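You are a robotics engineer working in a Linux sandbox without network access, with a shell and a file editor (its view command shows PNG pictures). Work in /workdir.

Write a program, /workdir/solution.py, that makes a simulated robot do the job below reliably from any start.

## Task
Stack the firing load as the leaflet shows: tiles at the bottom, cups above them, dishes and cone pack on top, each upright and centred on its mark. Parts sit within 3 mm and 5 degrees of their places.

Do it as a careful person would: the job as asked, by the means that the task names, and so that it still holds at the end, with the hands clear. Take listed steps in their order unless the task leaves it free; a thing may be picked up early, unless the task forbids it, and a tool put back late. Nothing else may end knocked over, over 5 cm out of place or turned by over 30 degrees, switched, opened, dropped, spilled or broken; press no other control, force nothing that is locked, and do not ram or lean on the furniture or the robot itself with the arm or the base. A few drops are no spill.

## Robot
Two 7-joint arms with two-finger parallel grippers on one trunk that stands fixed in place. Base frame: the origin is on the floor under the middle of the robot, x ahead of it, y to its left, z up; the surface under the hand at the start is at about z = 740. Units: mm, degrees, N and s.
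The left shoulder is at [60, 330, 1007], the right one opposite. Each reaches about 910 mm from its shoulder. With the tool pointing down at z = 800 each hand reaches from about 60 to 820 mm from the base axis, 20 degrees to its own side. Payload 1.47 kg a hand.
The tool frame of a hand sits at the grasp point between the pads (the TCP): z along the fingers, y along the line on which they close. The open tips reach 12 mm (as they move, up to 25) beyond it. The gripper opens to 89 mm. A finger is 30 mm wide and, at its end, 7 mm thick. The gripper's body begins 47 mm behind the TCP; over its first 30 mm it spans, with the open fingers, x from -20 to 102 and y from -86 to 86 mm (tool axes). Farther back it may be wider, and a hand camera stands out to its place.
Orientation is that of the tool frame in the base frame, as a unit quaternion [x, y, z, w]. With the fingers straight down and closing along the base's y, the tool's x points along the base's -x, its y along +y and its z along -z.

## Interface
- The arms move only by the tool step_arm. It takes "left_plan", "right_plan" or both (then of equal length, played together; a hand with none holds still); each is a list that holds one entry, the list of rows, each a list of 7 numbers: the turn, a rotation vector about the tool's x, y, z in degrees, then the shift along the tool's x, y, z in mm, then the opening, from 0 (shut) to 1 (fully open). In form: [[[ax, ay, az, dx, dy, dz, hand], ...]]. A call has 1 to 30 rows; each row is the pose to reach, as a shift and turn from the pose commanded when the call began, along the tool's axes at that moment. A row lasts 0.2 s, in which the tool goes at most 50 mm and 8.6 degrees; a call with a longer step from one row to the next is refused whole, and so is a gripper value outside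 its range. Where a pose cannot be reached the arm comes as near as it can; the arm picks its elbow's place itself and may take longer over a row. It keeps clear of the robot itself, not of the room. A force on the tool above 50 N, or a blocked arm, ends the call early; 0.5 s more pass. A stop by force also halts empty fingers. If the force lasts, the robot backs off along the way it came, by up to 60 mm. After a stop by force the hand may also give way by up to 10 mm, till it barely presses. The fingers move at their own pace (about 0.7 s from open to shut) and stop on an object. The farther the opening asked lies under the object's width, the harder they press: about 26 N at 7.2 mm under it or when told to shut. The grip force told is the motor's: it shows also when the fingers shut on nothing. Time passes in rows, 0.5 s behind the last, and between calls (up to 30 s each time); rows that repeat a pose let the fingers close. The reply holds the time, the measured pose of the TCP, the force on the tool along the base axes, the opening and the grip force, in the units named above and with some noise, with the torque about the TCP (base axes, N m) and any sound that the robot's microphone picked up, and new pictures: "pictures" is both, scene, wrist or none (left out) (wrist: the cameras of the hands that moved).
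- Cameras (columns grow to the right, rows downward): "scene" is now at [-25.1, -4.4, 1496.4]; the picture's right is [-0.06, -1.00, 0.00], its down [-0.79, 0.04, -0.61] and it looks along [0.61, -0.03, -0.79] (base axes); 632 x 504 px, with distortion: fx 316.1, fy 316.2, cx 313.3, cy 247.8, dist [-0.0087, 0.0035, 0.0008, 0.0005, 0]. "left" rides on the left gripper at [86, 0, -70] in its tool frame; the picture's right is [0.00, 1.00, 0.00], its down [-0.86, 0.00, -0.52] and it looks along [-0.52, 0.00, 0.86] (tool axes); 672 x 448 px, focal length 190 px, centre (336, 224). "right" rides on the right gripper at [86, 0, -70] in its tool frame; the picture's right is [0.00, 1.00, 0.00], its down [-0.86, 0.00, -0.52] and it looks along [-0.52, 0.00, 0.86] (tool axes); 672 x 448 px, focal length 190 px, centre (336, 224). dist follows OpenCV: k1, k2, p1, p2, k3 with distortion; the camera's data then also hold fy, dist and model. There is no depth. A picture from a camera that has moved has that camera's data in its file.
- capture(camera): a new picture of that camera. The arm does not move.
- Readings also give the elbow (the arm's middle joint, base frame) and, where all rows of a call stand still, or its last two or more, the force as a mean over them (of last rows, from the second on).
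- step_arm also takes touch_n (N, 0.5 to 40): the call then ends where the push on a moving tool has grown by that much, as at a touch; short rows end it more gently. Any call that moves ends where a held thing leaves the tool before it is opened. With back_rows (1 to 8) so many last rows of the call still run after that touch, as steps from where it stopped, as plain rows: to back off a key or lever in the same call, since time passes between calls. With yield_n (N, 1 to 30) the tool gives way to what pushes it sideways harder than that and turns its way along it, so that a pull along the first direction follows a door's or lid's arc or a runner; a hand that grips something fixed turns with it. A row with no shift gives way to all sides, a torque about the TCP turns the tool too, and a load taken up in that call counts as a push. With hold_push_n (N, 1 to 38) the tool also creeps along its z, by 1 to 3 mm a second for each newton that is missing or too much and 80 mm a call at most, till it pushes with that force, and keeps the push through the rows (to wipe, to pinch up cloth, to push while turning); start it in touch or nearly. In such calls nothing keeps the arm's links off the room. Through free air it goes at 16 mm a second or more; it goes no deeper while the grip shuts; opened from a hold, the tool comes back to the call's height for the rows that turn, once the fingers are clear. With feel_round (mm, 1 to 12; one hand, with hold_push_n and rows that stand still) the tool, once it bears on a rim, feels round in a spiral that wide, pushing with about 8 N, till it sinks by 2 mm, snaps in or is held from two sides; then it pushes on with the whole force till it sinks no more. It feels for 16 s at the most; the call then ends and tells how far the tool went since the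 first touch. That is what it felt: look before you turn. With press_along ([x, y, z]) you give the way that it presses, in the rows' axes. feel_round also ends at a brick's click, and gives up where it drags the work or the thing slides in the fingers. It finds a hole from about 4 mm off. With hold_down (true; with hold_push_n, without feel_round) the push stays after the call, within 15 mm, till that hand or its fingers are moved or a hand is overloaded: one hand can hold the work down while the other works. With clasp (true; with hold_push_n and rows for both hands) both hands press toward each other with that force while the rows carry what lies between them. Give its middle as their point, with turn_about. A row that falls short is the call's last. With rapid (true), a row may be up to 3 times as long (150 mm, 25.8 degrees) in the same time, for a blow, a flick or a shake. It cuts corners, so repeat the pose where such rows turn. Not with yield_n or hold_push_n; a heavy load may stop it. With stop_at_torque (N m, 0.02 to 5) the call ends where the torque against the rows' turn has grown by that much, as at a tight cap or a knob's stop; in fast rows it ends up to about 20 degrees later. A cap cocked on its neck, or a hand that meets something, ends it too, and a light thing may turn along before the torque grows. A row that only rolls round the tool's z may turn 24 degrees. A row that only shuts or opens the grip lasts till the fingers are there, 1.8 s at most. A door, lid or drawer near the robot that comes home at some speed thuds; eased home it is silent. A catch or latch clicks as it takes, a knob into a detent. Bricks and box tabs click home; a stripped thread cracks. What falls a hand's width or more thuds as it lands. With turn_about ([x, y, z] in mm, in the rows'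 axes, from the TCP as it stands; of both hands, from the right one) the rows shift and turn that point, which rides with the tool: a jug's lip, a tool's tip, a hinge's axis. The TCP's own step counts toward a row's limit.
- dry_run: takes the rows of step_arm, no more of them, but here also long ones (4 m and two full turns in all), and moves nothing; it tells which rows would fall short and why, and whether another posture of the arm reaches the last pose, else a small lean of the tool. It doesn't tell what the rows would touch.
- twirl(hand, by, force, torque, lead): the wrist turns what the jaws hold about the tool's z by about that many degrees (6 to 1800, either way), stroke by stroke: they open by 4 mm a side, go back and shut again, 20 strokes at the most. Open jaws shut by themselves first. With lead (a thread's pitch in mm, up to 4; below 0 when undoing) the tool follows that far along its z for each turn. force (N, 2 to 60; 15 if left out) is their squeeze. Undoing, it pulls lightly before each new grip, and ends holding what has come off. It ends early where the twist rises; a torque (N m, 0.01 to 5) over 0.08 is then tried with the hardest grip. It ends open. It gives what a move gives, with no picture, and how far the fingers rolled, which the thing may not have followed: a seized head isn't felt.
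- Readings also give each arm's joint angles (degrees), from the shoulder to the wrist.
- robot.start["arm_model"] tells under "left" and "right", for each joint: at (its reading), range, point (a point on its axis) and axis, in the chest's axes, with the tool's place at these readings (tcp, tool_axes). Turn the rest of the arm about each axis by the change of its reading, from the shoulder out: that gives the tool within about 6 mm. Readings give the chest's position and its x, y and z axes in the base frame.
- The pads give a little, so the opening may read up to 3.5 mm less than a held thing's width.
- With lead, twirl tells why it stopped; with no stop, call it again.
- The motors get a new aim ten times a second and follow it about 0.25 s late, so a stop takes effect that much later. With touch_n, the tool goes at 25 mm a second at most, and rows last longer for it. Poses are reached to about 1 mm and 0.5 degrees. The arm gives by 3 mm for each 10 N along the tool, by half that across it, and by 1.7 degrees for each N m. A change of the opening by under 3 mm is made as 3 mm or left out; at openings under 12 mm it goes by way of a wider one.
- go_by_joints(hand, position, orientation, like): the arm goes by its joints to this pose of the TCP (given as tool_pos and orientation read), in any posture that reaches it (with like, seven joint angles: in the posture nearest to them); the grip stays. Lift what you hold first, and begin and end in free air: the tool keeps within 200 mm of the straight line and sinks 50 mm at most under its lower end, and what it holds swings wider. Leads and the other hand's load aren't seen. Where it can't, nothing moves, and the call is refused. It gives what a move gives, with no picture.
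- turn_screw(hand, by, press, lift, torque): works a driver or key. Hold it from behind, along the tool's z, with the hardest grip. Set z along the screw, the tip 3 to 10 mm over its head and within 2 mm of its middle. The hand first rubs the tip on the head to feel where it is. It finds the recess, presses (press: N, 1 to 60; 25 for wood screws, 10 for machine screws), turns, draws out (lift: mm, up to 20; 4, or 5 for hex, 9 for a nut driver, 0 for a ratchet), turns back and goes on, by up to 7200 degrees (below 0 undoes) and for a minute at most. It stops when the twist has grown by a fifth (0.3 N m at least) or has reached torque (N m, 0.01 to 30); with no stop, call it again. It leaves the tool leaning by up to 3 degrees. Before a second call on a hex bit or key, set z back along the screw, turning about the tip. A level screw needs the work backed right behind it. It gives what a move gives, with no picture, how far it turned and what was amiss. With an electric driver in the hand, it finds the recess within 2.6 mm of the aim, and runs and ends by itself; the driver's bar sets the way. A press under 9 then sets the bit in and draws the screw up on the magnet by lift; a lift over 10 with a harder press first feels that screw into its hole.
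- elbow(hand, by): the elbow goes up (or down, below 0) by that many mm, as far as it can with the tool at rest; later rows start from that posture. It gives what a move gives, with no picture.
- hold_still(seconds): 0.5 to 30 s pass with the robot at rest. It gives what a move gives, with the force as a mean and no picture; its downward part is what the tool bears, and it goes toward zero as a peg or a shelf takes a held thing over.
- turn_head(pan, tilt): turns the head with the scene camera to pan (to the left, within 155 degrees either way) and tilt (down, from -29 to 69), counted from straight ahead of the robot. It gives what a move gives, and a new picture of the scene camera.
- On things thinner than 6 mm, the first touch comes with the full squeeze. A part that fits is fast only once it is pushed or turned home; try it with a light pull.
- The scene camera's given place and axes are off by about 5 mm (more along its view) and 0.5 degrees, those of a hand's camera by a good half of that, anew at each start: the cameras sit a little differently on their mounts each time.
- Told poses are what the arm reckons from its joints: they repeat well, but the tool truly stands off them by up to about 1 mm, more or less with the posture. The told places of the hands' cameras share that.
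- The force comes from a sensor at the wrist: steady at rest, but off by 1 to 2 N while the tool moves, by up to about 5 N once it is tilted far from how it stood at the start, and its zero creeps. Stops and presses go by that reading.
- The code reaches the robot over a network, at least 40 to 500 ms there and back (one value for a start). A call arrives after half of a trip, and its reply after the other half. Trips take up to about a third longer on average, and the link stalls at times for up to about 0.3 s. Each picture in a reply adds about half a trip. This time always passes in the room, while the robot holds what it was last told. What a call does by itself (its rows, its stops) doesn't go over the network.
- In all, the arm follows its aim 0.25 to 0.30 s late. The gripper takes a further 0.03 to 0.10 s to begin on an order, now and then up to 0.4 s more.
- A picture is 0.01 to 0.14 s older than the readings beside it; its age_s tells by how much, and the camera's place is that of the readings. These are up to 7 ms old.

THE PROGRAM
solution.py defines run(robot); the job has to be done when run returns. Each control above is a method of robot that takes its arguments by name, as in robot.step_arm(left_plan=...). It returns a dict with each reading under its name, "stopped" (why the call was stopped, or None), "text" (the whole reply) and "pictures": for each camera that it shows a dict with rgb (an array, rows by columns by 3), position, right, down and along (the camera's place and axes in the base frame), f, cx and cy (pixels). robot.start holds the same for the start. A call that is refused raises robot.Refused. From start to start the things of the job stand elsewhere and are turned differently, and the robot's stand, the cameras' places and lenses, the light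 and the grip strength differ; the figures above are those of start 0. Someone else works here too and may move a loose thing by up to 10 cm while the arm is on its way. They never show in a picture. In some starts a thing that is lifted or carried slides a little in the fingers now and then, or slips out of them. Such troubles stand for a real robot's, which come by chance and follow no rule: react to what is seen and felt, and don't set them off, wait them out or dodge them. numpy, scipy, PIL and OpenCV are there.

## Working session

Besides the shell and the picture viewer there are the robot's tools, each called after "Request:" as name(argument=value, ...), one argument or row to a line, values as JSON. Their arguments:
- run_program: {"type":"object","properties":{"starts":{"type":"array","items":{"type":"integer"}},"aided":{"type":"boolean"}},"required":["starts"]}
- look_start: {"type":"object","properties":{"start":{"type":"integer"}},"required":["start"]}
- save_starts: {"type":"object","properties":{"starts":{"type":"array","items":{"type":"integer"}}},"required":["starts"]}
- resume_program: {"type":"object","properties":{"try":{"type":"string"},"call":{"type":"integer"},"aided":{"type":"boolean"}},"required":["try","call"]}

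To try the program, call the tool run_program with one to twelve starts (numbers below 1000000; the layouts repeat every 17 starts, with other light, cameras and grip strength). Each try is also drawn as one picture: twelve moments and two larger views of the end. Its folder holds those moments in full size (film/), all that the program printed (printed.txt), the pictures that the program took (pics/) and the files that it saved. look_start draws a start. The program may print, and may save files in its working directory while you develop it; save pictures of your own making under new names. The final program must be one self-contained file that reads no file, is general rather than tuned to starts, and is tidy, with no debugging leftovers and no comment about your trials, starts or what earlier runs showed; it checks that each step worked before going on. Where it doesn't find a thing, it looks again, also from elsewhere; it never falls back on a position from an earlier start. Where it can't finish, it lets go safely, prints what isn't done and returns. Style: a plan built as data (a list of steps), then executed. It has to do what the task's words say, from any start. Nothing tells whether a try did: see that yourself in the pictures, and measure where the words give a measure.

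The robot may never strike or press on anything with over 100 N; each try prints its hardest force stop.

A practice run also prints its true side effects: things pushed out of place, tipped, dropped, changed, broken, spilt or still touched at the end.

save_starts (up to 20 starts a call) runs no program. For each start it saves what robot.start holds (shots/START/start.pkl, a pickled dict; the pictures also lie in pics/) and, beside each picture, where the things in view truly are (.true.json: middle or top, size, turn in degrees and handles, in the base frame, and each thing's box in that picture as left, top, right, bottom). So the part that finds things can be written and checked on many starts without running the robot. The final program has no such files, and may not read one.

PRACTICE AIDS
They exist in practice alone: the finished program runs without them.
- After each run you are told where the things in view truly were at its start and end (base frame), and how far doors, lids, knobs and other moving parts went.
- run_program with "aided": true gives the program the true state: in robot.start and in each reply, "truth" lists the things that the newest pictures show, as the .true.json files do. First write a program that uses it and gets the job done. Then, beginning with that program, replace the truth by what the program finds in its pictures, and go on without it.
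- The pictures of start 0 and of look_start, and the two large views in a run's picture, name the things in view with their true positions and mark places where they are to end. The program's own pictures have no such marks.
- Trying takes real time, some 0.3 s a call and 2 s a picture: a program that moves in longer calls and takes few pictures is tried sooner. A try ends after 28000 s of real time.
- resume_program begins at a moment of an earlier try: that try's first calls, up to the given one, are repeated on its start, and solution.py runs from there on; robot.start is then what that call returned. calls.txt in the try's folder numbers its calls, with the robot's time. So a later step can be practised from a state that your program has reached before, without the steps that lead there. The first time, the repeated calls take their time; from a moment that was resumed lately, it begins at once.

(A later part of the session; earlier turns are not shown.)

Request:
run_program(
  starts=[121,122,326,90001,341,23],
  aided=true,
)

```text
start 121: the program ran to its end; ended at 654 s after 356 calls; force stops 0; side effects: none; picture: runs/030_start121/film.png
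truly, at the start (base frame, mm): bottom kiln shelf middle [655.0, 102.0, 750.0], turned 80.0 degrees; unfired pink tile middle [414.0, -77.0, 744.0], turned 156.0 degrees; unfired pink tile middle [425.0, -191.0, 744.0], turned -20.0 degrees; short kiln prop middle [493.0, 229.0, 761.0], turned 54.0 degrees; short kiln prop middle [454.0, 96.0, 761.0], turned 167.0 degrees; short kiln prop middle [491.0, 408.0, 761.0], turned 161.0 degrees; slotted kiln shelf middle [666.0, 356.0, 745.0], turned -83.0 degrees; unfired teal cup middle [497.0, -81.0, 762.0], turned 26.0 degrees; unfired teal cup middle [524.0, -186.0, 762.0], turned 129.0 degrees; tall kiln prop middle [384.0, 266.0, 776.0], turned 112.0 degrees; tall kiln prop middle [527.0, 80.0, 776.0], turned -15.0 degrees; tall kiln prop middle [510.0, 318.0, 776.0], turned -103.0 degrees; slotted kiln shelf middle [663.0, -142.0, 745.0], turned -87.0 degrees; unfired yellow dish middle [404.0, -358.0, 750.0], turned 77.0 degrees; unfired yellow dish middle [569.0, -329.0, 750.0], turned -125.0 degrees; cone pack middle [457.0, 17.0, 758.0], turned -63.0 degrees
truly, at the end (base frame, mm): bottom kiln shelf middle [655.0, 103.0, 750.0], turned 80.0 degrees; unfired pink tile middle [646.0, 44.0, 758.0], turned 170.0 degrees; short kiln prop middle [589.0, 35.0, 775.0], turned 157.0 degrees; short kiln prop middle [615.0, 189.0, 775.0], turned 167.0 degrees; slotted kiln shelf middle [656.0, 103.0, 785.0], turned 80.0 degrees; tall kiln prop middle [709.0, 94.0, 826.0], turned 104.0 degrees; tall kiln prop middle [588.0, 35.0, 826.0], turned -25.0 degrees; tall kiln prop middle [616.0, 190.0, 826.0], turned -98.0 degrees; slotted kiln shelf middle [656.0, 103.0, 851.0], turned 80.0 degrees; unfired yellow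 dish middle [665.0, 161.0, 866.0], turned 127.0 degrees; unfired yellow dish middle [646.0, 45.0, 866.0], turned -120.0 degrees; cone pack middle [603.0, 112.0, 874.0], turned 80.0 degrees; grooved post middle [481.0, -690.0, 804.0], turned -90.0 degrees; corner button middle [579.0, 572.0, 749.0], turned -90.0 degrees; grooved post middle [543.0, -690.0, 804.0], turned 0.0 degrees; square rim middle [609.0, -555.0, 746.0], turned -87.0 degrees
slid tall prop [ 0.   0.  -2.4] [0. 0. 0.]
slid slotted shelf [-1.6  0.2 -0.4] [ 0.  -0.1  0. ]
The firing load is stacked.
cpu 56 pictures 113

start 122: the program ran to its end; ended at 879 s after 376 calls; force stops 0; side effects: none; picture: runs/030_start122/film.png
truly, at the start (base frame, mm): bottom kiln shelf middle [640.0, -93.0, 750.0], turned -91.0 degrees; unfired pink tile middle [483.0, -241.0, 744.0], turned 88.0 degrees; unfired pink tile middle [448.0, -311.0, 744.0], turned -96.0 degrees; short kiln prop middle [459.0, -100.0, 761.0], turned 117.0 degrees; short kiln prop middle [522.0, 213.0, 761.0], turned 75.0 degrees; short kiln prop middle [542.0, 136.0, 761.0], turned 125.0 degrees; slotted kiln shelf middle [712.0, 210.0, 745.0], turned -76.0 degrees; unfired teal cup middle [520.0, -154.0, 762.0], turned -80.0 degrees; unfired teal cup middle [569.0, -298.0, 762.0], turned -110.0 degrees; tall kiln prop middle [513.0, 321.0, 776.0], turned 166.0 degrees; tall kiln prop middle [474.0, 136.0, 776.0], turned -24.0 degrees; tall kiln prop middle [510.0, -37.0, 776.0], turned -25.0 degrees; slotted kiln shelf middle [702.0, -314.0, 745.0], turned -99.0 degrees; unfired yellow dish middle [492.0, -422.0, 750.0], turned -85.0 degrees; unfired yellow dish middle [576.0, -392.0, 750.0], turned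 -90.0 degrees; cone pack middle [527.0, 77.0, 758.0], turned 8.0 degrees
truly, at the end (base frame, mm): bottom kiln shelf middle [640.0, -92.0, 750.0], turned -91.0 degrees; unfired pink tile middle [640.0, -152.0, 758.0], turned -1.0 degrees; unfired pink tile middle [642.0, -33.0, 758.0], turned -92.0 degrees; short kiln prop middle [586.0, -91.0, 775.0], turned 59.0 degrees; short kiln prop middle [692.0, -172.0, 775.0], turned 164.0 degrees; slotted kiln shelf middle [640.0, -93.0, 851.0], turned -92.0 degrees; unfired teal cup middle [642.0, -34.0, 812.0], turned -82.0 degrees; unfired teal cup middle [639.0, -152.0, 812.0], turned -113.0 degrees; tall kiln prop middle [586.0, -91.0, 826.0], turned 165.0 degrees; tall kiln prop middle [692.0, -172.0, 826.0], turned -26.0 degrees; tall kiln prop middle [697.0, -16.0, 826.0], turned -27.0 degrees; slotted kiln shelf middle [640.0, -92.0, 785.0], turned -92.0 degrees; unfired yellow dish middle [643.0, -34.0, 866.0], turned -87.0 degrees; unfired yellow dish middle [639.0, -152.0, 866.0], turned -76.0 degrees; cone pack middle [694.0, -95.0, 874.0], turned -91.0 degrees; corner button middle [629.0, 472.0, 749.0], turned -90.0 degrees
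At the first tile on the bottom shelf: the tile is not between the fingers.
The firing load is stacked.
cpu 74 pictures 128

start 326: the program ran to its end; ended at 2286 s after 649 calls; force stops 0; side effects: none; picture: runs/030_start326/film.png
truly, at the start (base frame, mm): bottom kiln shelf middle [640.0, -93.0, 750.0], turned -91.0 degrees; unfired pink tile middle [483.0, -241.0, 744.0], turned 88.0 degrees; unfired pink tile middle [448.0, -311.0, 744.0], turned -96.0 degrees; short kiln prop middle [459.0, -100.0, 761.0], turned 117.0 degrees; short kiln prop middle [522.0, 213.0, 761.0], turned 75.0 degrees; short kiln prop middle [542.0, 136.0, 761.0], turned 125.0 degrees; slotted kiln shelf middle [712.0, 210.0, 745.0], turned -76.0 degrees; unfired teal cup middle [520.0, -154.0, 762.0], turned -80.0 degrees; unfired teal cup middle [569.0, -298.0, 762.0], turned -110.0 degrees; tall kiln prop middle [513.0, 321.0, 776.0], turned 166.0 degrees; tall kiln prop middle [474.0, 136.0, 776.0], turned -24.0 degrees; tall kiln prop middle [510.0, -37.0, 776.0], turned -25.0 degrees; slotted kiln shelf middle [702.0, -314.0, 745.0], turned -99.0 degrees; unfired yellow dish middle [492.0, -422.0, 750.0], turned -85.0 degrees; unfired yellow dish middle [576.0, -392.0, 750.0], turned -90.0 degrees; cone pack middle [527.0, 77.0, 758.0], turned 8.0 degrees
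truly, at the end (base frame, mm): bottom kiln shelf middle [640.0, -92.0, 750.0], turned -91.0 degrees; unfired pink tile middle [642.0, -33.0, 758.0], turned 89.0 degrees; unfired pink tile middle [639.0, -152.0, 758.0], turned -91.0 degrees; short kiln prop middle [696.0, -16.0, 775.0], turned 115.0 degrees; short kiln prop middle [587.0, -91.0, 775.0], turned 59.0 degrees; short kiln prop middle [693.0, -171.0, 775.0], turned 168.0 degrees; slotted kiln shelf middle [712.0, 210.0, 745.0], turned -76.0 degrees; unfired teal cup middle [520.0, -154.0, 762.0], turned -80.0 degrees; unfired teal cup middle [569.0, -298.0, 762.0], turned -110.0 degrees; tall kiln prop middle [513.0, 321.0, 776.0], turned 166.0 degrees; tall kiln prop middle [474.0, 136.0, 776.0], turned -24.0 degrees; tall kiln prop middle [510.0, -37.0, 776.0], turned -25.0 degrees; slotted kiln shelf middle [645.0, -104.0, 801.0], turned -92.0 degrees; unfired yellow dish middle [492.0, -422.0, 750.0], turned -85.0 degrees; unfired yellow dish middle [576.0, -392.0, 750.0], turned -90.0 degrees; cone pack middle [527.0, 77.0, 758.0], turned 8.0 degrees
 [696.0, -16.0, 775.0] 115.0 0 999
UNFOUND short kiln prop [587.0, -91.0, 775.0] 59.0 0 999
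UNFOUND short kiln prop [693.0, -171.0, 775.0] 168.0 0 999
At the first tile on the bottom shelf: a tile is not to be seen, or lies where no hand can set it upright.
UNFOUND unfired pink tile [642.0, -33.0, 758.0] 89.0 0 999
UNFOUND unfired pink tile [639.0, -152.0, 758.0] -91.0 0 999
UNFOUND short kiln prop [696.0, -16.0, 775.0] 115.0 0 999
UNFOUND short kiln prop [587.0, -91.0, 775.0] 59.0 0 999
UNFOUND short kiln prop [693.0, -171.0, 775.0] 168.0 0 999
At the first tile on the bottom shelf: a tile is not to be seen, or lies where no hand can set it upright.
UNFOUND unfired pink tile [642.0, -33.0, 758.0] 89.0 0 999
UNFOUND unfired pink tile [639.0, -152.0, 758.0] -91.0 0 999
UNFOUND short kiln prop [696.0, -16.0, 775.0] 115.0 0 197
UNFOUND short kiln prop [587.0, -91.0, 775.0] 59.0 0 89
UNFOUND short kiln prop [693.0, -171.0, 775.0] 168.0 0 111
At the first tile on the bottom shelf: a tile is not to be seen, or lies where no hand can set it upright.
UNFOUND unfired pink tile [642.0, -33.0, 758.0] 89.0 0 999
UNFOUND unfired pink tile [639.0, -152.0, 758.0] -91.0 0 999
UNFOUND short kiln prop [696.0, -16.0, 775.0] 115.0 0 999
UNFOUND short kiln prop [587.0, -91.0, 775.0] 59.0 0 999
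UNFOUND short kiln prop [693.0, -171.0, 775.0] 168.0 0 999
At the first tile on the bottom shelf: a tile is not to be seen, or lies where no hand can set it upright.
UNFOUND unfired pink tile [642.0, -33.0, 758.0] 89.0 0 999
UNFOUND unfired pink tile [639.0, -152.0, 758.0] -91.0 0 999
UNFOUND short kiln prop [696.0, -16.0, 775.0] 115.0 0 197
UNFOUND short kiln prop [587.0, -91.0, 775.0] 59.0 0 89
UNFOUND short kiln prop [693.0, -171.0, 775.0] 168.0 0 111
At the first tile on the bottom shelf: a tile is not to be seen, or lies where no hand can set it upright.
Not done: the first tile on the bottom shelf; the second tile on the bottom shelf; the first short prop on its peg; the second short prop on its peg; the third short prop on its peg; the check of the bottom shelf; the middle shelf on the short props; the first cup on the middle shelf; the second cup on the middle shelf; the first tall prop on its spigot; the second tall prop on its spigot; the third tall prop on its spigot; the check of the middle shelf; the top shelf on the tall props; the cone pack on the top shelf; the first dish on the top shelf; the second dish on the top shelf; the check of the top shelf.
cpu 571 pictures 268

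start 90001: the program ran to its end; ended at 813 s after 362 calls; force stops 0; side effects: none; picture: runs/030_start90001/film.png
truly, at the start (base frame, mm): bottom kiln shelf middle [640.0, -93.0, 750.0], turned -91.0 degrees; unfired pink tile middle [483.0, -241.0, 744.0], turned 88.0 degrees; unfired pink tile middle [448.0, -311.0, 744.0], turned -96.0 degrees; short kiln prop middle [459.0, -100.0, 761.0], turned 117.0 degrees; short kiln prop middle [522.0, 213.0, 761.0], turned 75.0 degrees; short kiln prop middle [542.0, 136.0, 761.0], turned 125.0 degrees; slotted kiln shelf middle [712.0, 210.0, 745.0], turned -76.0 degrees; unfired teal cup middle [520.0, -154.0, 762.0], turned -80.0 degrees; unfired teal cup middle [569.0, -298.0, 762.0], turned -110.0 degrees; tall kiln prop middle [513.0, 321.0, 776.0], turned 166.0 degrees; tall kiln prop middle [474.0, 136.0, 776.0], turned -24.0 degrees; tall kiln prop middle [510.0, -37.0, 776.0], turned -25.0 degrees; slotted kiln shelf middle [702.0, -314.0, 745.0], turned -99.0 degrees; unfired yellow dish middle [492.0, -422.0, 750.0], turned -85.0 degrees; unfired yellow dish middle [576.0, -392.0, 750.0], turned -90.0 degrees; cone pack middle [527.0, 77.0, 758.0], turned 8.0 degrees
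truly, at the end (base frame, mm): bottom kiln shelf middle [640.0, -92.0, 750.0], turned -91.0 degrees; unfired pink tile middle [642.0, -33.0, 758.0], turned 88.0 degrees; unfired pink tile middle [639.0, -151.0, 758.0], turned -91.0 degrees; short kiln prop middle [586.0, -92.0, 775.0], turned 59.0 degrees; short kiln prop middle [692.0, -172.0, 775.0], turned 168.0 degrees; slotted kiln shelf middle [641.0, -93.0, 851.0], turned -92.0 degrees; unfired teal cup middle [638.0, -152.0, 812.0], turned -83.0 degrees; unfired teal cup middle [642.0, -34.0, 812.0], turned -112.0 degrees; tall kiln prop middle [586.0, -92.0, 826.0], turned 165.0 degrees; tall kiln prop middle [692.0, -173.0, 826.0], turned -26.0 degrees; tall kiln prop middle [697.0, -16.0, 826.0], turned -27.0 degrees; slotted kiln shelf middle [640.0, -93.0, 785.0], turned -92.0 degrees; unfired yellow dish middle [642.0, -34.0, 866.0], turned -87.0 degrees; unfired yellow dish middle [639.0, -152.0, 866.0], turned -76.0 degrees; cone pack middle [693.0, -94.0, 874.0], turned -91.0 degrees; corner button middle [629.0, 472.0, 749.0], turned -90.0 degrees
slid short prop [ 0.   0.  -2.2] [0. 0. 0.]
At the first cup on the middle shelf: the cup is not where it was.
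slid cone pack 5.2
The firing load is stacked.
cpu 65 pictures 125

start 341: the program ran to its end; ended at 759 s after 363 calls; force stops 0; side effects: none; picture: runs/030_start341/film.png
truly, at the start (base frame, mm): bottom kiln shelf middle [588.0, -4.0, 750.0], turned 165.0 degrees; unfired pink tile middle [368.0, -198.0, 744.0], turned 21.0 degrees; unfired pink tile middle [399.0, -321.0, 744.0], turned -132.0 degrees; short kiln prop middle [411.0, -122.0, 761.0], turned 126.0 degrees; short kiln prop middle [361.0, 252.0, 761.0], turned -103.0 degrees; short kiln prop middle [437.0, 130.0, 761.0], turned -65.0 degrees; slotted kiln shelf middle [614.0, 247.0, 745.0], turned -90.0 degrees; unfired teal cup middle [470.0, -159.0, 762.0], turned -100.0 degrees; unfired teal cup middle [477.0, -273.0, 762.0], turned -91.0 degrees; tall kiln prop middle [496.0, 298.0, 776.0], turned -167.0 degrees; tall kiln prop middle [359.0, 361.0, 776.0], turned -82.0 degrees; tall kiln prop middle [389.0, 102.0, 776.0], turned -169.0 degrees; slotted kiln shelf middle [604.0, -254.0, 745.0], turned -83.0 degrees; unfired yellow dish middle [443.0, -462.0, 750.0], turned 45.0 degrees; unfired yellow dish middle [628.0, -464.0, 750.0], turned -158.0 degrees; cone pack middle [358.0, -69.0, 758.0], turned 78.0 degrees
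truly, at the end (base frame, mm): bottom kiln shelf middle [588.0, -4.0, 750.0], turned 165.0 degrees; short kiln prop middle [649.0, -76.0, 775.0], turned 81.0 degrees; short kiln prop middle [498.0, -36.0, 775.0], turned -103.0 degrees; slotted kiln shelf middle [588.0, -4.0, 785.0], turned 165.0 degrees; unfired teal cup middle [531.0, 12.0, 812.0], turned -101.0 degrees; unfired teal cup middle [645.0, -20.0, 812.0], turned -89.0 degrees; tall kiln prop middle [602.0, 49.0, 826.0], turned -168.0 degrees; tall kiln prop middle [498.0, -36.0, 826.0], turned -82.0 degrees; tall kiln prop middle [649.0, -76.0, 826.0], turned -169.0 degrees; slotted kiln shelf middle [588.0, -3.0, 851.0], turned 165.0 degrees; unfired yellow dish middle [645.0, -19.0, 866.0], turned 45.0 degrees; unfired yellow dish middle [531.0, 11.0, 866.0], turned -157.0 degrees; cone pack middle [575.0, -54.0, 874.0], turned 165.0 degrees; corner button middle [529.0, 522.0, 749.0], turned -90.0 degrees; corner button middle [589.0, 522.0, 749.0], turned -90.0 degrees; square rim middle [559.0, -605.0, 746.0], turned -87.0 degrees
At the first cup on the middle shelf: the cup is not where it was.
slid tall prop [  0.    0.  -13.8] [0. 0. 0.]
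The firing load is stacked.
cpu 66 pictures 123

start 23: the program ran to its end; ended at 679 s after 336 calls; force stops 0; side effects: none; picture: runs/030_start23/film.png
truly, at the start (base frame, mm): bottom kiln shelf middle [596.0, 23.0, 750.0], turned -8.0 degrees; unfired pink tile middle [384.0, -135.0, 744.0], turned -83.0 degrees; unfired pink tile middle [353.0, -215.0, 744.0], turned 176.0 degrees; short kiln prop middle [441.0, 274.0, 761.0], turned 142.0 degrees; short kiln prop middle [392.0, 232.0, 761.0], turned -15.0 degrees; short kiln prop middle [342.0, 254.0, 761.0], turned -38.0 degrees; slotted kiln shelf middle [606.0, 258.0, 745.0], turned -91.0 degrees; unfired teal cup middle [622.0, -123.0, 762.0], turned 82.0 degrees; unfired teal cup middle [457.0, -128.0, 762.0], turned -120.0 degrees; tall kiln prop middle [412.0, 71.0, 776.0], turned 150.0 degrees; tall kiln prop middle [439.0, 151.0, 776.0], turned 75.0 degrees; tall kiln prop middle [448.0, 399.0, 776.0], turned -158.0 degrees; slotted kiln shelf middle [649.0, -308.0, 745.0], turned -177.0 degrees; unfired yellow dish middle [430.0, -260.0, 750.0], turned 112.0 degrees; unfired yellow dish middle [396.0, -393.0, 750.0], turned -25.0 degrees; cone pack middle [427.0, -22.0, 758.0], turned 94.0 degrees
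truly, at the end (base frame, mm): bottom kiln shelf middle [596.0, 23.0, 750.0], turned -8.0 degrees; short kiln prop middle [526.0, 87.0, 775.0], turned 164.0 degrees; short kiln prop middle [589.0, -31.0, 775.0], turned -23.0 degrees; slotted kiln shelf middle [596.0, 23.0, 785.0], turned -8.0 degrees; unfired teal cup middle [537.0, 31.0, 812.0], turned 74.0 degrees; unfired teal cup middle [654.0, 14.0, 812.0], turned -113.0 degrees; tall kiln prop middle [589.0, -31.0, 826.0], turned 158.0 degrees; tall kiln prop middle [681.0, 65.0, 826.0], turned 83.0 degrees; tall kiln prop middle [525.0, 86.0, 826.0], turned -150.0 degrees; slotted kiln shelf middle [596.0, 22.0, 851.0], turned -8.0 degrees; unfired yellow dish middle [655.0, 14.0, 866.0], turned 104.0 degrees; unfired yellow dish middle [537.0, 30.0, 866.0], turned -34.0 degrees; cone pack middle [603.0, 76.0, 874.0], turned -8.0 degrees; corner button middle [529.0, 572.0, 749.0], turned -90.0 degrees; grooved post middle [431.0, -690.0, 804.0], turned -90.0 degrees; square rim middle [559.0, -555.0, 746.0], turned -87.0 degrees
slid slotted shelf [-0.4  2.3  0.1] [-0.  -0.3 -0. ]
The firing load is stacked.
cpu 53 pictures 112
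```

```bash
cd /workdir; cat /tmp/a.txt /tmp/b.txt; grep -v UNFOUND runs/030_start326/printed.txt | head -40; grep -n "=====" runs/030_start326/notes.txt
```

```text
== 121 z 740.9 [] 16  worst [1.29 1.22] rows 26 bulk 3255
    bott 0.94+0.98/0.91 slot 0.93+0.87/0.95 shor 1.03+0.79/1.32 tall 0.82+0.88/1.19 tile 0.94+0.88/ cup 0.98+0.82/ dish 0.81+0.65/0.82 cone 0.97+0.81/0.98
== 122 z 739.9 [] 16  worst [1.78 0.92] rows 27 bulk 8799
    bott 0.95+0.96/0.97 slot 0.93+0.89/0.66 shor 1.06+0.84/1.29 tall 0.88+0.90/1.06 tile 0.96+0.92/ cup 1.06+0.83/ dish 1.07+0.75/ cone 1.06+0.89/1.17
== 1 z 740.5 [] 16  worst [1.45 0.48] rows 28 bulk 7308
    bott 0.97+0.95/0.98 slot 0.96+0.97/0.82 shor 1.01+0.92/1.31 tall 0.93+0.92/ tile 0.97+0.92/ cup 1.14+0.85/ dish 1.13+0.81/ cone 1.09+0.91/0.94
== 2 z 741.0 [] 16  worst [1.65 0.53] rows 26 bulk 3290
    bott 0.96+0.98/1.02 slot 0.94+0.89/0.92 shor 1.02+0.83/1.34 tall 0.94+0.87/1.23 tile 0.98+0.98/ cup 1.12+0.84/ dish 1.14+0.90/0.85 cone 1.03+0.84/0.72
== 3 z 740.4 [] 16  worst [1.15 0.86] rows 26 bulk 8905
    bott 0.96+0.97/1.03 slot 0.94+0.92/ shor 1.05+0.89/1.36 tall 0.95+0.81/1.14 tile 0.98+0.95/ cup 1.14+0.70/ dish 1.13+0.64/ cone 1.09+0.92/1.41
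== 5 z 740.9 [] 16  worst [2.41 0.5 ] rows 24 bulk 12090
    bott 0.97+0.83/0.99 slot 0.96+0.83/0.68 shor 0.82+0.91/1.27 tall 0.95+0.77/1.11 tile 0.95+0.78/ cup 1.10+0.69/ dish 1.11+0.70/ cone 1.00+0.81/1.30
== 10 z 740.5 [] 16  worst [2.22 0.48] rows 28 bulk 1781
    bott 0.96+0.99/0.96 slot 0.93+0.99/0.81 shor 0.79+0.89/1.31 tall 0.95+0.84/1.22 tile 0.96+1.00/ cup 1.15+0.80/ dish 1.18+0.75/ cone 1.04+0.84/0.96
== 11 z 740.4 [] 16  worst [1.66 0.68] rows 23 bulk 3084
    bott 0.98+0.95/1.07 slot 0.90+0.93/0.93 shor 1.02+0.87/1.33 tall 0.74+0.96/1.34 tile 0.98+0.95/ cup 1.06+0.84/ dish 1.16+0.73/0.76 cone 1.06+0.93/0.67
== 12 z 740.0 [] 16  worst [1.  0.6] rows 25 bulk 6422
    bott 0.97+1.00/0.97 slot 0.94+0.94/ shor 1.04+0.92/1.34 tall 0.81+0.94/1.25 tile 0.98+0.95/ cup 1.07+0.86/ dish 1.17+0.80/ cone 1.12+0.78/0.98
== 13 z 740.7 [] 16  worst [1.96 0.28] rows 24 bulk 5470
    bott 0.96+0.94/1.11 slot 0.87+0.91/0.72 shor 1.00+0.81/1.32 tall 0.93+0.86/1.27 tile 0.98+0.79/ cup 1.11+0.71/ dish 1.12+0.71/0.75 cone 1.11+0.86/1.34
== 14 z 740.3 [] 16  worst [1.74 0.62] rows 26 bulk 2535
    bott 0.97+0.95/0.97 slot 0.94+0.97/0.91 shor 1.01+0.79/1.27 tall 0.90+0.81/1.14 tile 0.98+0.88/ cup 1.10+0.83/ dish 1.16+0.82/ cone 1.10+0.70/0.97
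== 15 z 740.0 [] 16  worst [1.01 0.46] rows 24 bulk 5388
    bott 0.96+0.97/1.03 slot 0.90+0.96/0.75 shor 1.09+0.86/1.29 tall 0.95+0.84/1.28 tile 0.97+0.98/ cup 1.10+0.86/ dish 1.11+0.80/ cone 1.00+0.64/1.35
== 16 z 740.6 [] 16  worst [1.31 0.5 ] rows 25 bulk 3449
    bott 0.96+1.00/0.98 slot 0.93+0.98/0.70 shor 1.06+0.91/1.37 tall 0.91+0.91/1.00 tile 0.97+0.88/ cup 1.10+0.88/ dish 1.09+0.83/0.80 cone 1.06+0.97/0.96
== 4 z 740.2 [] 16  worst [2.05 0.53] rows 25 bulk 3018
    bott 0.97+0.97/0.99 slot 0.95+0.99/0.73 shor 1.02+0.87/1.40 tall 0.73+0.92/1.07 tile 0.97+0.98/ cup 1.08+0.75/ dish 1.15+0.89/ cone 1.09+0.93/
== 6 z 739.7 [] 16  worst [1.38 0.38] rows 26 bulk 3433
    bott 0.96+0.96/1.02 slot 0.92+0.95/0.89 shor 0.82+0.88/1.30 tall 0.94+0.91/1.18 tile 0.97+0.87/ cup 1.09+0.75/ dish 1.15+0.76/0.78 cone 1.07+0.95/0.98
== 7 z 740.4 [] 16  worst [1.05 0.4 ] rows 28 bulk 6436
    bott 0.95+0.99/1.05 slot 0.92+0.99/0.89 shor 1.04+0.83/1.34 tall 0.96+0.92/1.21 tile 0.99+0.94/ cup 1.12+0.89/ dish 1.15+0.72/ cone 0.98+0.84/1.32
== 8 z 740.2 [] 16  worst [1.31 0.71] rows 25 bulk 7331
    bott 0.96+0.98/0.98 slot 0.94+0.96/0.72 shor 1.07+0.84/1.33 tall 0.80+0.96/1.10 tile 0.97+0.89/ cup 1.09+0.87/ dish 1.16+0.85/ cone 1.07+0.90/1.32
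== 9 z 740.2 [] 16  worst [1.59 0.42] rows 24 bulk 6384
    bott 0.95+0.95/1.02 slot 0.95+0.99/0.73 shor 1.02+0.88/1.29 tall 0.83+0.94/1.09 tile 0.98+0.97/ cup 1.07+0.83/ dish 1.09+0.80/ cone 1.01+0.77/0.92
== 34 z 740.4 [('cone pack', 12)] 16  worst [1.59 0.53] rows 25 bulk 6474
    bott 0.97+0.88/0.95 slot 0.91+0.92/0.78 shor 1.03+0.74/1.37 tall 0.84+0.79/1.19 tile 0.98+0.91/ cup 1.10+0.72/ dish 1.09+0.79/ cone 1.05+0.74/0.92
== 35 z 740.1 [] 16  worst [2.57 0.53] rows 28 bulk 7468
    bott 0.94+0.99/0.99 slot 0.95+0.97/0.82 shor 1.00+0.85/1.28 tall 0.87+0.83/ tile 0.97+0.92/ cup 1.11+0.87/ dish 1.13+0.76/ cone 1.11+0.93/1.31
== 36 z 740.4 [] 16  worst [0.87 1.4 ] rows 26 bulk 3136
    bott 0.97+1.00/1.06 slot 0.94+0.92/0.91 shor 1.07+0.87/1.29 tall 0.95+0.89/1.25 tile 0.97+0.93/ cup 1.11+0.85/ dish 1.16+0.82/ cone 1.03+0.88/1.00
== 37 z 740.6 [] 16  worst [1.79 0.79] rows 27 bulk 8843
    bott 0.97+0.97/1.07 slot 0.94+0.93/0.72 shor 1.05+0.87/1.32 tall 0.89+0.84/1.19 tile 0.97+0.96/ cup 1.09+0.87/ dish 1.15+0.72/ cone 1.06+0.79/1.40
== 38 z 739.8 [] 16  worst [1.55 0.44] rows 25 bulk 3086
    bott 0.97+0.99/1.10 slot 0.94+0.97/0.75 shor 1.02+0.84/1.37 tall 0.88+0.89/1.11 tile 0.97+0.92/ cup 1.13+0.71/ dish 1.11+0.87/ cone 1.09+0.95/
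== 39 z 740.7 [] 16  worst [1.63 0.44] rows 24 bulk 12160
    bott 0.96+0.97/1.01 slot 0.92+1.00/0.69 shor 0.78+0.93/1.27 tall 0.93+0.87/1.06 tile 0.97+0.96/ cup 1.11+0.90/ dish 1.15+0.73/ cone 1.02+0.82/1.35
== 40 z 740.7 [] 16  worst [1.26 0.57] rows 27 bulk 3517
    bott 0.96+0.98/0.99 slot 0.92+0.99/0.87 shor 0.88+0.98/1.37 tall 0.92+0.96/1.09 tile 0.97+0.99/ cup 1.07+0.91/ dish 1.13+0.78/0.76 cone 1.08+0.94/0.86
== 41 z 739.8 [] 16  worst [1.81 0.55] rows 28 bulk 6420
    bott 0.98+1.00/1.01 slot 0.97+0.96/0.91 shor 1.05+0.86/1.23 tall 0.97+0.91/1.16 tile 0.98+0.93/ cup 1.08+0.88/ dish 1.08+0.58/ cone 0.95+0.85/1.37
== 42 z 741.1 [] 16  worst [1.61 0.64] rows 25 bulk 7437
    bott 0.95+1.00/0.96 slot 0.94+0.99/0.73 shor 1.05+0.92/1.34 tall 0.79+0.98/1.16 tile 0.97+0.98/ cup 1.08+0.97/ dish 1.15+0.90/ cone 1.06+0.92/0.99
== 43 z 740.3 [] 16  worst [1.04 1.65] rows 24 bulk 6402
    bott 0.95+1.00/1.00 slot 0.95+1.00/0.75 shor 0.97+0.95/1.27 tall 0.77+0.96/1.14 tile 0.97+1.00/ cup 1.09+0.95/ dish 1.14+0.82/ cone 1.05+0.78/0.93
== 44 z 740.5 [] 16  worst [1.2  0.55] rows 28 bulk 1770
    bott 0.95+1.00/0.93 slot 0.92+1.00/0.81 shor 0.71+0.90/1.25 tall 0.90+0.89/1.23 tile 0.96+1.00/ cup 1.17+0.85/ dish 1.11+0.86/ cone 1.02+0.88/0.88
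== 45 z 737.7 [('cone pack', 7)] 16  worst [1.93 0.71] rows 23 bulk 2831
    bott 0.96+0.99/1.22 slot 0.85+0.86/0.71 shor 0.99+0.87/1.33 tall 0.73+0.75/1.32 tile 0.94+0.85/ cup 0.97+0.90/ dish 1.17+0.64/ cone 1.06+0.92/1.03
At the middle shelf on the short props: the right hand stopped on its way: stopped in row 14 (right hand): the held thing left the tool; the commanded pose is now the measured one.
To be done again: the first tile on the bottom shelf.
To be done again: the second tile on the bottom shelf.
To be done again: the first short prop on its peg.
To be done again: the second short prop on its peg.
To be done again: the third short prop on its peg.
To be done again: the check of the bottom shelf.
At the first tile on the bottom shelf: a tile is not to be seen, or lies where no hand can set it upright.
At the first tile on the bottom shelf: a tile is not to be seen, or lies where no hand can set it upright.
At the first tile on the bottom shelf: a tile is not to be seen, or lies where no hand can set it upright.
At the first tile on the bottom shelf: a tile is not to be seen, or lies where no hand can set it upright.
At the first tile on the bottom shelf: a tile is not to be seen, or lies where no hand can set it upright.
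At the first tile on the bottom shelf: a tile is not to be seen, or lies where no hand can set it upright.
At the first tile on the bottom shelf: a tile is not to be seen, or lies where no hand can set it upright.
At the first tile on the bottom shelf: a tile is not to be seen, or lies where no hand can set it upright.
At the first tile on the bottom shelf: a tile is not to be seen, or lies where no hand can set it upright.
At the first tile on the bottom shelf: a tile is not to be seen, or lies where no hand can set it upright.
At the first tile on the bottom shelf: a tile is not to be seen, or lies where no hand can set it upright.
Not done: the first tile on the bottom shelf; the second tile on the bottom shelf; the first short prop on its peg; the second short prop on its peg; the third short prop on its peg; the check of the bottom shelf; the middle shelf on the short props; the first cup on the middle shelf; the second cup on the middle shelf; the first tall prop on its spigot; the second tall prop on its spigot; the third tall prop on its spigot; the check of the middle shelf; the top shelf on the tall props; the cone pack on the top shelf; the first dish on the top shelf; the second dish on the top shelf; the check of the top shelf.
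cpu 571 pictures 268
47:===== the first tile on the bottom shelf right 0.25 0.00 -90.00 -270.00
71:===== the second tile on the bottom shelf right 0.24 0.00 180.00 -180.00
95:===== the first short prop on its peg right 0.73 8.00 0.00 90.00
120:===== the second short prop on its peg right 0.19 0.00 -45.00 -225.00
145:===== the third short prop on its peg left 0.10 0.00 15.00 75.00
187:===== the middle shelf on the short props right 0.73 0.00 0.00 0.00
```

View /workdir/runs/030_start326/film.png

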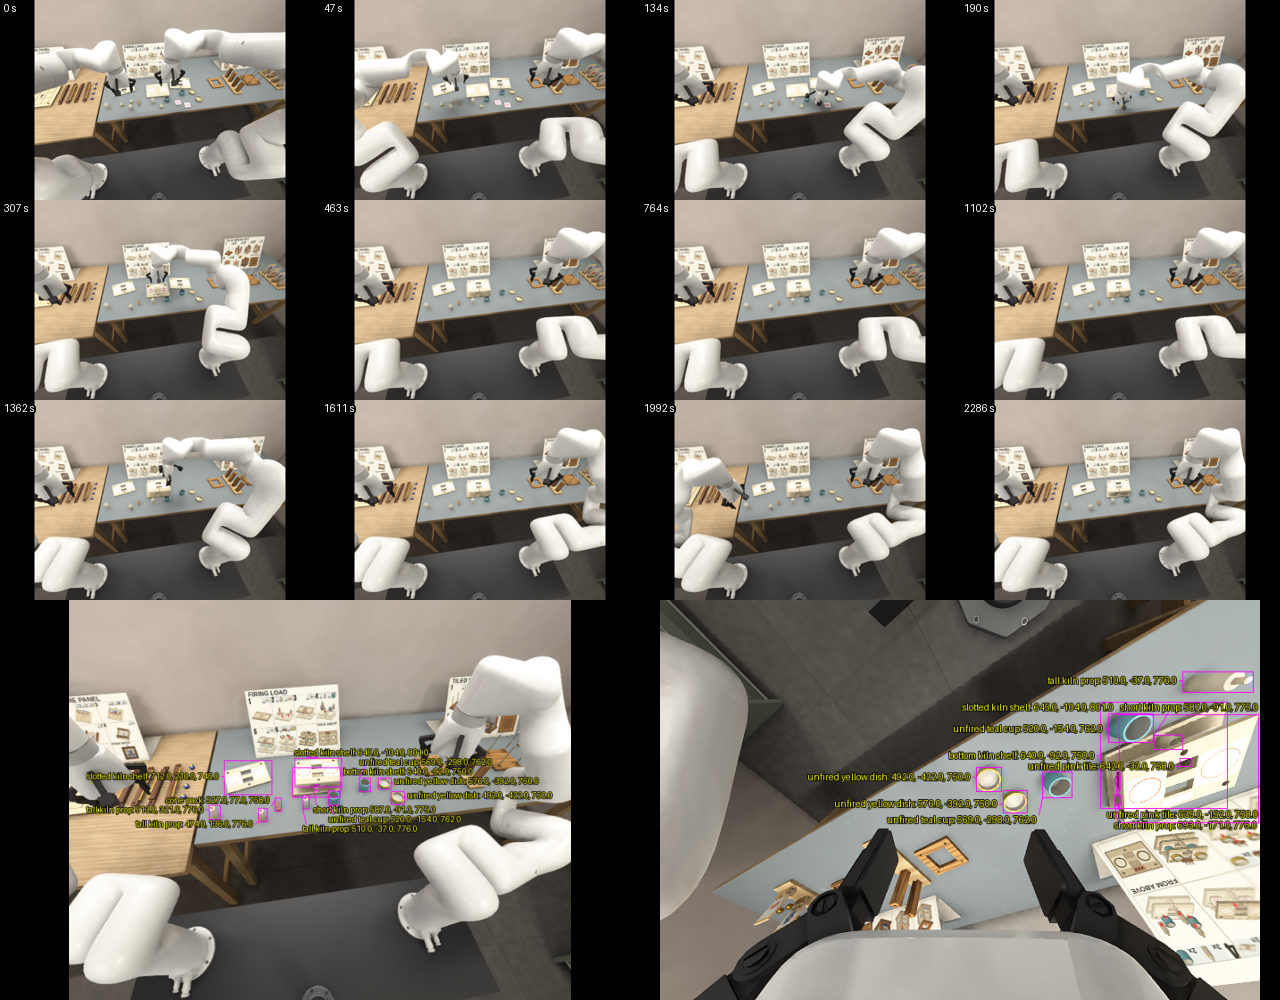

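```bash
cd /workdir; sed -n 187,330p runs/030_start326/notes.txt | cut -c1-220
```

```text
===== the middle shelf on the short props right 0.73 0.00 0.00 0.00
measure bottom shelf [640.18 -92.06 739.66] -91.42 moved [ 0.11 -0.63 -0.26] 0.99 0.79 | true [640.0, -92.0, 750.0] yaw -91.0 tilt 0 d [-0.2  0.1  0.3]
   snap 49 pic 44
measure slotted shelf [ 701.4  -313.23  740.33] -98.54 moved [ 0.31 -0.38  0.03] 1.00 0.87 | true [702.0, -314.0, 745.0] yaw -99.0 tilt 0 d [ 0.6 -0.8 -0.3]
   snap 50 pic 45
measure slotted shelf [ 701.43 -313.65  740.34] -98.53 moved [ 0.04 -0.42  0.02] 0.99 0.77 | true [702.0, -314.0, 745.0] yaw -99.0 tilt 0 d [ 0.6 -0.4 -0.3]
   snap 51 pic 46
gripped 24.00 [-0.3 -0.1  0.4] [-0.21  0.64 27.36]
measure slotted shelf [ 701.2  -313.65  740.34] -98.52 moved [ 0.4  -0.08  0.  ] 0.97 0.72 | true [701.0, -314.0, 745.0] yaw -99.0 tilt 0 d [-0.2 -0.4 -0.3]
   snap 52 pic 47
in hand [-0.25  0.41 27.36]
right stopped: stopped in row 14 (right hand): the held thing left the tool; the commanded pose is now the measured one [640.7 -92.4 843.2] [ 0.4 -0.2  0.1]
At the middle shelf on the short props: the right hand stopped on its way: stopped in row 14 (right hand): the held thing left the tool; the commanded pose is now the measured one.
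measure bottom shelf [640.16 -91.76 740.01] -91.31 moved [-0.02  0.3   0.35] 0.38 4.61 | true [640.0, -92.0, 750.0] yaw -91.0 tilt 0 d [-0.2 -0.2 -0. ]
   snap 53 pic 53
To be done again: the first tile on the bottom shelf.
To be done again: the second tile on the bottom shelf.
To be done again: the first short prop on its peg.
To be done again: the second short prop on its peg.
To be done again: the third short prop on its peg.
To be done again: the check of the bottom shelf.
  reverse bottom shelf 0.32 0.32
  candidate bottom shelf 0.77 [640.07 -91.75 740.3 ] -91.30 0.32 5.75
  reverse bottom shelf 0.19 0.21
  candidate bottom shelf 0.73 [713.89 214.28 740.3 ] -76.85 0.19 5.33
  reverse bottom shelf 0.19 0.22
  candidate bottom shelf 0.64 [ 905.29 -165.48  740.3 ] 96.91 0.19 4.59
  reverse slotted shelf 0.96 0.86
  candidate slotted shelf 0.94 [711.38 210.3  740.3 ] -75.78 0.96 5.49
  lying slotted shelf [ 674.  -106.   750.3] 0.90 [ 644.24 -102.33  801.32] 0.36 fit [ 644.21 -102.72  801.64] 0.04 0.96 5.43
  lying slotted shelf [654.  -60.  778.3] 0.90 [ 644.47 -102.4   801.16] 0.16 fit [ 644.21 -102.72  801.64] 0.04 0.96 5.43
  lying slotted shelf [ 654.  -152.   778.3] 0.90 [ 644.48 -102.32  801.32] 0.18 fit [ 644.21 -102.72  801.64] 0.04 0.96 5.43
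  lying slotted shelf [704.  -64.  750.3] 0.91 [ 644.07 -102.3   801.2 ] 0.22 fit [ 644.21 -102.72  801.64] 0.04 0.96 5.43
  candidate cup 1.11 [ 520.05 -152.59  740.3 ] 0.00 0.84 5.49
  candidate cup 1.07 [ 569.18 -295.9   740.3 ] 0.00 0.83 5.41
  candidate dish 1.13 [ 491.71 -421.01  740.3 ] 0.00 0.82 2.84
  candidate dish 1.01 [ 575.87 -390.79  740.3 ] 0.00 0.78 4.69
  candidate dish 0.56 [ 623.25 -614.83  740.3 ] 0.00 0.25 2.07
  candidate cone pack 1.10 [526.74  77.6  740.3 ] 7.70 0.88 4.79
  candidate cone pack 0.68 [630.27 594.12 740.3 ] -179.89 0.73 2.04
  candidate cone pack 0.63 [614.48 540.23 740.3 ] 88.49 0.40 2.64
  candidate tall prop 0.99 [473.94 136.25 740.3 ] 0.00 0.94 5.77
  candidate tall prop 0.97 [512.85 320.59 740.3 ] 0.00 0.95 4.06
  candidate tall prop 0.96 [509.57 -36.3  740.3 ] 0.00 0.88 5.85
  candidate short prop 0.81 [ 693.89 -180.06  738.92] 0.13 0.63 0.77
  candidate short prop 0.77 [ 668.55 -179.9   740.3 ] 0.00 0.44 1.04
  candidate short prop 0.74 [509.54 -36.11 740.3 ] 0.00 0.57 5.88
  candidate short prop 0.73 [ 602.19 -178.37  740.3 ] 0.00 0.44 0.72
  candidate short prop 0.73 [512.89 320.53 740.3 ] 0.00 0.59 4.98
  lying tile [644.  -44.  806.3] 0.85 [656.6  -42.16 800.53] 39.78 fit [649.82 -34.06 799.28] 31.80 0.22 2.02
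  lying tile [ 682.  -154.   806.3] 0.84 [ 685.22 -157.86  810.59] 20.72 fit [ 689.01 -154.39  804.21] 6.57 0.23 5.95
  lying tile [716.  142.  750.3] 0.81 [715.28 146.83 755.44] 33.56 fit [717.21 146.33 754.43] 7.87 0.13 5.51
  lying tile [694.  -38.  764.3] 0.83 [663.06 -49.1  794.  ] 38.63 fit [673.61 -45.8  799.83] 47.25 0.10 2.26
  lying tile [ 632.  -148.   820.3] 0.78 [ 654.77 -161.08  816.5 ] 32.30 fit [ 644.46 -166.8   815.69] 33.06 0.14 5.41
  lying short prop [584.   -6.  750.3] 0.67 [582.41  -2.79 750.87] 90.11 fit [582.29  -2.66 758.29] 99.58 0.47 4.37
  lying short prop [578.  -56.  750.3] 0.69 [575.89 -78.85 754.35] 74.34 fit [577.5  -80.79 756.2 ] 83.98 0.49 3.29
  lying short prop [ 576.  -106.   750.3] 0.74 [ 574.44 -137.9   761.43] 88.37 fit [ 576.11 -138.76  756.83] 90.79 0.49 3.32
  lying short prop [680.   -2.  750.3] 0.69 [694.49  -3.3  753.  ] 78.53 fit [696.75  -3.53 752.02] 92.69 0.43 2.49
  lying short prop [ 576.  -158.   750.3] 0.73 [ 574.46 -143.71  760.82] 88.21 fit [ 576.02 -146.46  755.92] 84.72 0.53 2.42
  lying short prop [630.   14.  764.3] 0.65 [640.95  -2.43 753.35] 76.53 fit [636.82  -1.38 747.47] 75.71 0.53 4.36
  candidate short prop 0.81 [ 693.89 -180.06  738.92] 0.13 0.63 0.77
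  candidate short prop 0.77 [ 668.55 -179.9   740.3 ] 0.00 0.44 1.04
  candidate short prop 0.73 [ 602.19 -178.37  740.3 ] 0.00 0.44 0.72
  candidate short prop 0.69 [ 650.69 -177.92  740.3 ] 0.00 0.48 0.83
  candidate short prop 0.65 [ 575.65 -169.93  740.3 ] 0.00 0.45 2.57
stock ['short prop', 'tile']
UNFOUND unfired pink tile [642.0, -33.0, 758.0] 89.0 0 999
UNFOUND unfired pink tile [639.0, -152.0, 758.0] -91.0 0 999
UNFOUND short kiln prop [696.0, -16.0, 775.0] 115.0 0 999
UNFOUND short kiln prop [587.0, -91.0, 775.0] 59.0 0 999
UNFOUND short kiln prop [693.0, -171.0, 775.0] 168.0 0 999
  reverse bottom shelf 0.34 0.31
  candidate bottom shelf 0.76 [639.89 -91.6  740.3 ] -91.29 0.34 5.70
  reverse bottom shelf 0.19 0.21
  candidate bottom shelf 0.73 [713.89 214.28 740.3 ] -76.85 0.19 5.33
  reverse bottom shelf 0.19 0.21
  candidate bottom shelf 0.65 [ 904.68 -166.71  740.3 ] 96.34 0.19 4.62
  reverse slotted shelf 0.96 0.86
  candidate slotted shelf 0.94 [711.38 210.3  740.3 ] -75.78 0.96 5.49
  lying slotted shelf [ 680.  -112.   750.3] 0.91 [ 644.65 -102.71  800.93] 0.26 fit [ 644.15 -102.57  801.25] 0.17 0.98 5.34
  lying slotted shelf [660.  -66.  778.3] 0.91 [ 644.54 -102.4   800.9 ] 0.10 fit [ 644.21 -102.72  801.64] 0.04 0.96 5.43
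  lying slotted shelf [ 656.  -156.   778.3] 0.91 [ 644.64 -102.34  800.85] 0.30 fit [ 644.09 -102.5   801.19] 0.12 0.98 5.33
  lying slotted shelf [710.  -70.  750.3] 0.91 [ 644.64 -102.15  801.13] 0.36 fit [ 644.15 -102.57  801.25] 0.17 0.98 5.34
  candidate cup 1.08 [ 519.88 -152.57  740.3 ] 0.00 0.86 5.34
  candidate cup 1.02 [ 568.67 -296.39  740.3 ] 0.00 0.86 5.39
  candidate dish 1.05 [ 491.18 -420.72  740.3 ] 0.00 0.88 5.44
  candidate dish 0.94 [ 575.44 -390.84  740.3 ] 0.00 0.89 5.69
  candidate cone pack 1.09 [526.75  77.37 740.3 ] 7.60 0.89 5.14
  candidate cone pack 0.62 [630.12 594.24 740.3 ] -179.41 0.60 4.43
  candidate cone pack 0.61 [618.2  539.28 740.3 ] 71.30 0.33 5.11
  candidate tall prop 1.00 [473.85 136.21 740.3 ] 0.00 0.95 5.03
  candidate tall prop 0.97 [509.57 -36.61 740.3 ] 0.00 0.89 5.95
  candidate tall prop 0.96 [512.56 320.65 740.3 ] 0.00 0.90 5.32
  candidate short prop 0.80 [ 694.34 -181.48  745.34] 0.28 0.69 0.39
  candidate short prop 0.80 [ 660.27 -179.26  740.3 ] 0.00 0.48 0.88
  candidate short prop 0.74 [509.44 -36.58 740.3 ] 0.00 0.52 6.00
  candidate short prop 0.74 [512.47 320.61 740.3 ] 0.00 0.56 5.46
  candidate short prop 0.73 [474.   136.12 740.3 ] 0.00 0.57 5.21
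  lying tile [644.  -46.  806.3] 0.84 [635.21 -40.44 801.04] 1.95 fit [644.42 -31.02 803.43] 3.97 0.21 5.70
  lying tile [ 686.  -156.   806.3] 0.84 [ 684.04 -146.18  802.17] 10.90 fit [ 688.41 -143.36  799.22] 8.07 0.27 1.74
  lying tile [718.  142.  750.3] 0.83 [727.01 143.52 754.53] 27.46 fit [739.1  141.09 760.67] 37.40 0.25 4.65
  lying tile [694.  -44.  764.3] 0.75 [665.02 -43.77 790.79] 40.39 fit [657.95 -46.9  782.75] 51.61 0.43 0.19
  lying tile [684.  -94.  820.3] 0.73 [682.75 -99.13 823.7 ] 42.60 fit [679.85 -95.65 817.35] 43.65 0.21 5.18
  lying short prop [584.  -10.  750.3] 0.70 [599.39  -1.68 756.72] 29.15 fit [602.41  -3.06 751.58] 32.91 0.41 3.84
  lying short prop [580.  -60.  750.3] 0.71 [576.15 -76.02 753.15] 77.98 fit [577.57 -76.41 756.49] 83.36 0.46 4.29
  lying short prop [ 578.  -110.   750.3] 0.72 [ 575.23 -119.55  752.72] 85.21 fit [ 576.19 -124.04  756.73] 84.48 0.54 3.10
  lying short prop [ 578.  -162.   750.3] 0.74 [ 577.32 -177.77  750.83] 89.64 fit [ 576.79 -177.05  751.27] 89.63 0.68 2.79
  lying short prop [688.   -4.  750.3] 0.71 [690.74  -5.06 756.73] 19.00 fit [691.97  -6.28 763.85] 15.41 0.49 2.90
  candidate short prop 0.84 [ 660.27 -179.26  740.3 ] 0.00 0.48 0.88
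  candidate short prop 0.81 [ 618.98 -176.23  740.3 ] 0.34 0.71 0.45
  candidate short prop 0.72 [ 575.84 -161.89  740.3 ] 0.00 0.41 2.30
stock ['tile']
UNFOUND unfired pink tile [642.0, -33.0, 758.0] 89.0 0 999
UNFOUND unfired pink tile [639.0, -152.0, 758.0] -91.0 0 999
UNFOUND short kiln prop [696.0, -16.0, 775.0] 115.0 0 161
UNFOUND short kiln prop [587.0, -91.0, 775.0] 59.0 0 89
UNFOUND short kiln prop [693.0, -171.0, 775.0] 168.0 0 11
At the first tile on the bottom shelf: a tile is not to be seen, or lies where no hand can set it upright.
  reverse bottom shelf 0.33 0.33
  candidate bottom shelf 0.78 [639.87 -91.76 740.3 ] -91.34 0.33 5.75
  reverse bottom shelf 0.19 0.22
  candidate bottom shelf 0.73 [713.87 213.83 740.3 ] -77.07 0.19 5.34
  reverse bottom shelf 0.20 0.20
  candidate bottom shelf 0.61 [1032.36  163.64  740.3 ] -80.45 0.20 2.99
  reverse slotted shelf 0.94 0.84
  candidate slotted shelf 0.95 [711.35 210.32 740.3 ] -75.80 0.94 5.49
  lying slotted shelf [ 670.  -106.   750.3] 0.90 [ 644.41 -102.46  801.19] 0.08 fit [ 644.26 -102.7   801.38] 0.05 0.97 5.44
  lying slotted shelf [654.  -58.  778.3] 0.90 [ 644.38 -102.64  801.08] 0.24 fit [ 644.26 -102.7   801.38] 0.05 0.97 5.44
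  lying slotted shelf [704.  -68.  750.3] 0.90 [ 644.64 -102.75  801.07] 0.45 fit [ 644.26 -102.7   801.38] 0.05 0.97 5.44
  lying slotted shelf [ 674.  -156.   750.3] 0.87 [ 644.8  -102.34  797.07] 4.61 fit [ 644.34 -102.65  801.13] 0.15 0.99 4.60
  candidate cup 1.10 [ 519.77 -152.55  740.3 ] 0.00 0.88 4.84
  candidate cup 1.06 [ 569.24 -296.    740.3 ] 0.00 0.83 5.47
  candidate dish 1.15 [ 491.85 -421.12  740.3 ] 0.00 0.85 2.83
  candidate dish 1.02 [ 575.81 -390.97  740.3 ] 0.00 0.80 4.69
  candidate dish 0.56 [ 623.43 -615.09  740.3 ] 0.00 0.24 2.08
  candidate cone pack 1.09 [526.54  77.72 740.3 ] 7.47 0.85 4.75
  candidate cone pack 0.66 [630.6  593.95 740.3 ] -179.40 0.74 2.07
  candidate cone pack 0.63 [614.61 539.56 740.3 ] 89.14 0.37 2.64
  candidate tall prop 0.99 [473.9  136.42 740.3 ] 0.00 0.93 5.77
  candidate tall prop 0.97 [512.76 320.61 740.3 ] 0.00 0.96 3.98
  candidate tall prop 0.97 [509.41 -36.22 740.3 ] 0.00 0.91 5.85
  candidate short prop 0.80 [ 688.01 -184.04  740.3 ] 0.00 0.42 1.44
  candidate short prop 0.80 [ 652.98 -178.49  740.3 ] 0.00 0.52 0.94
  candidate short prop 0.73 [512.71 320.6  740.3 ] 0.00 0.58 4.90
```

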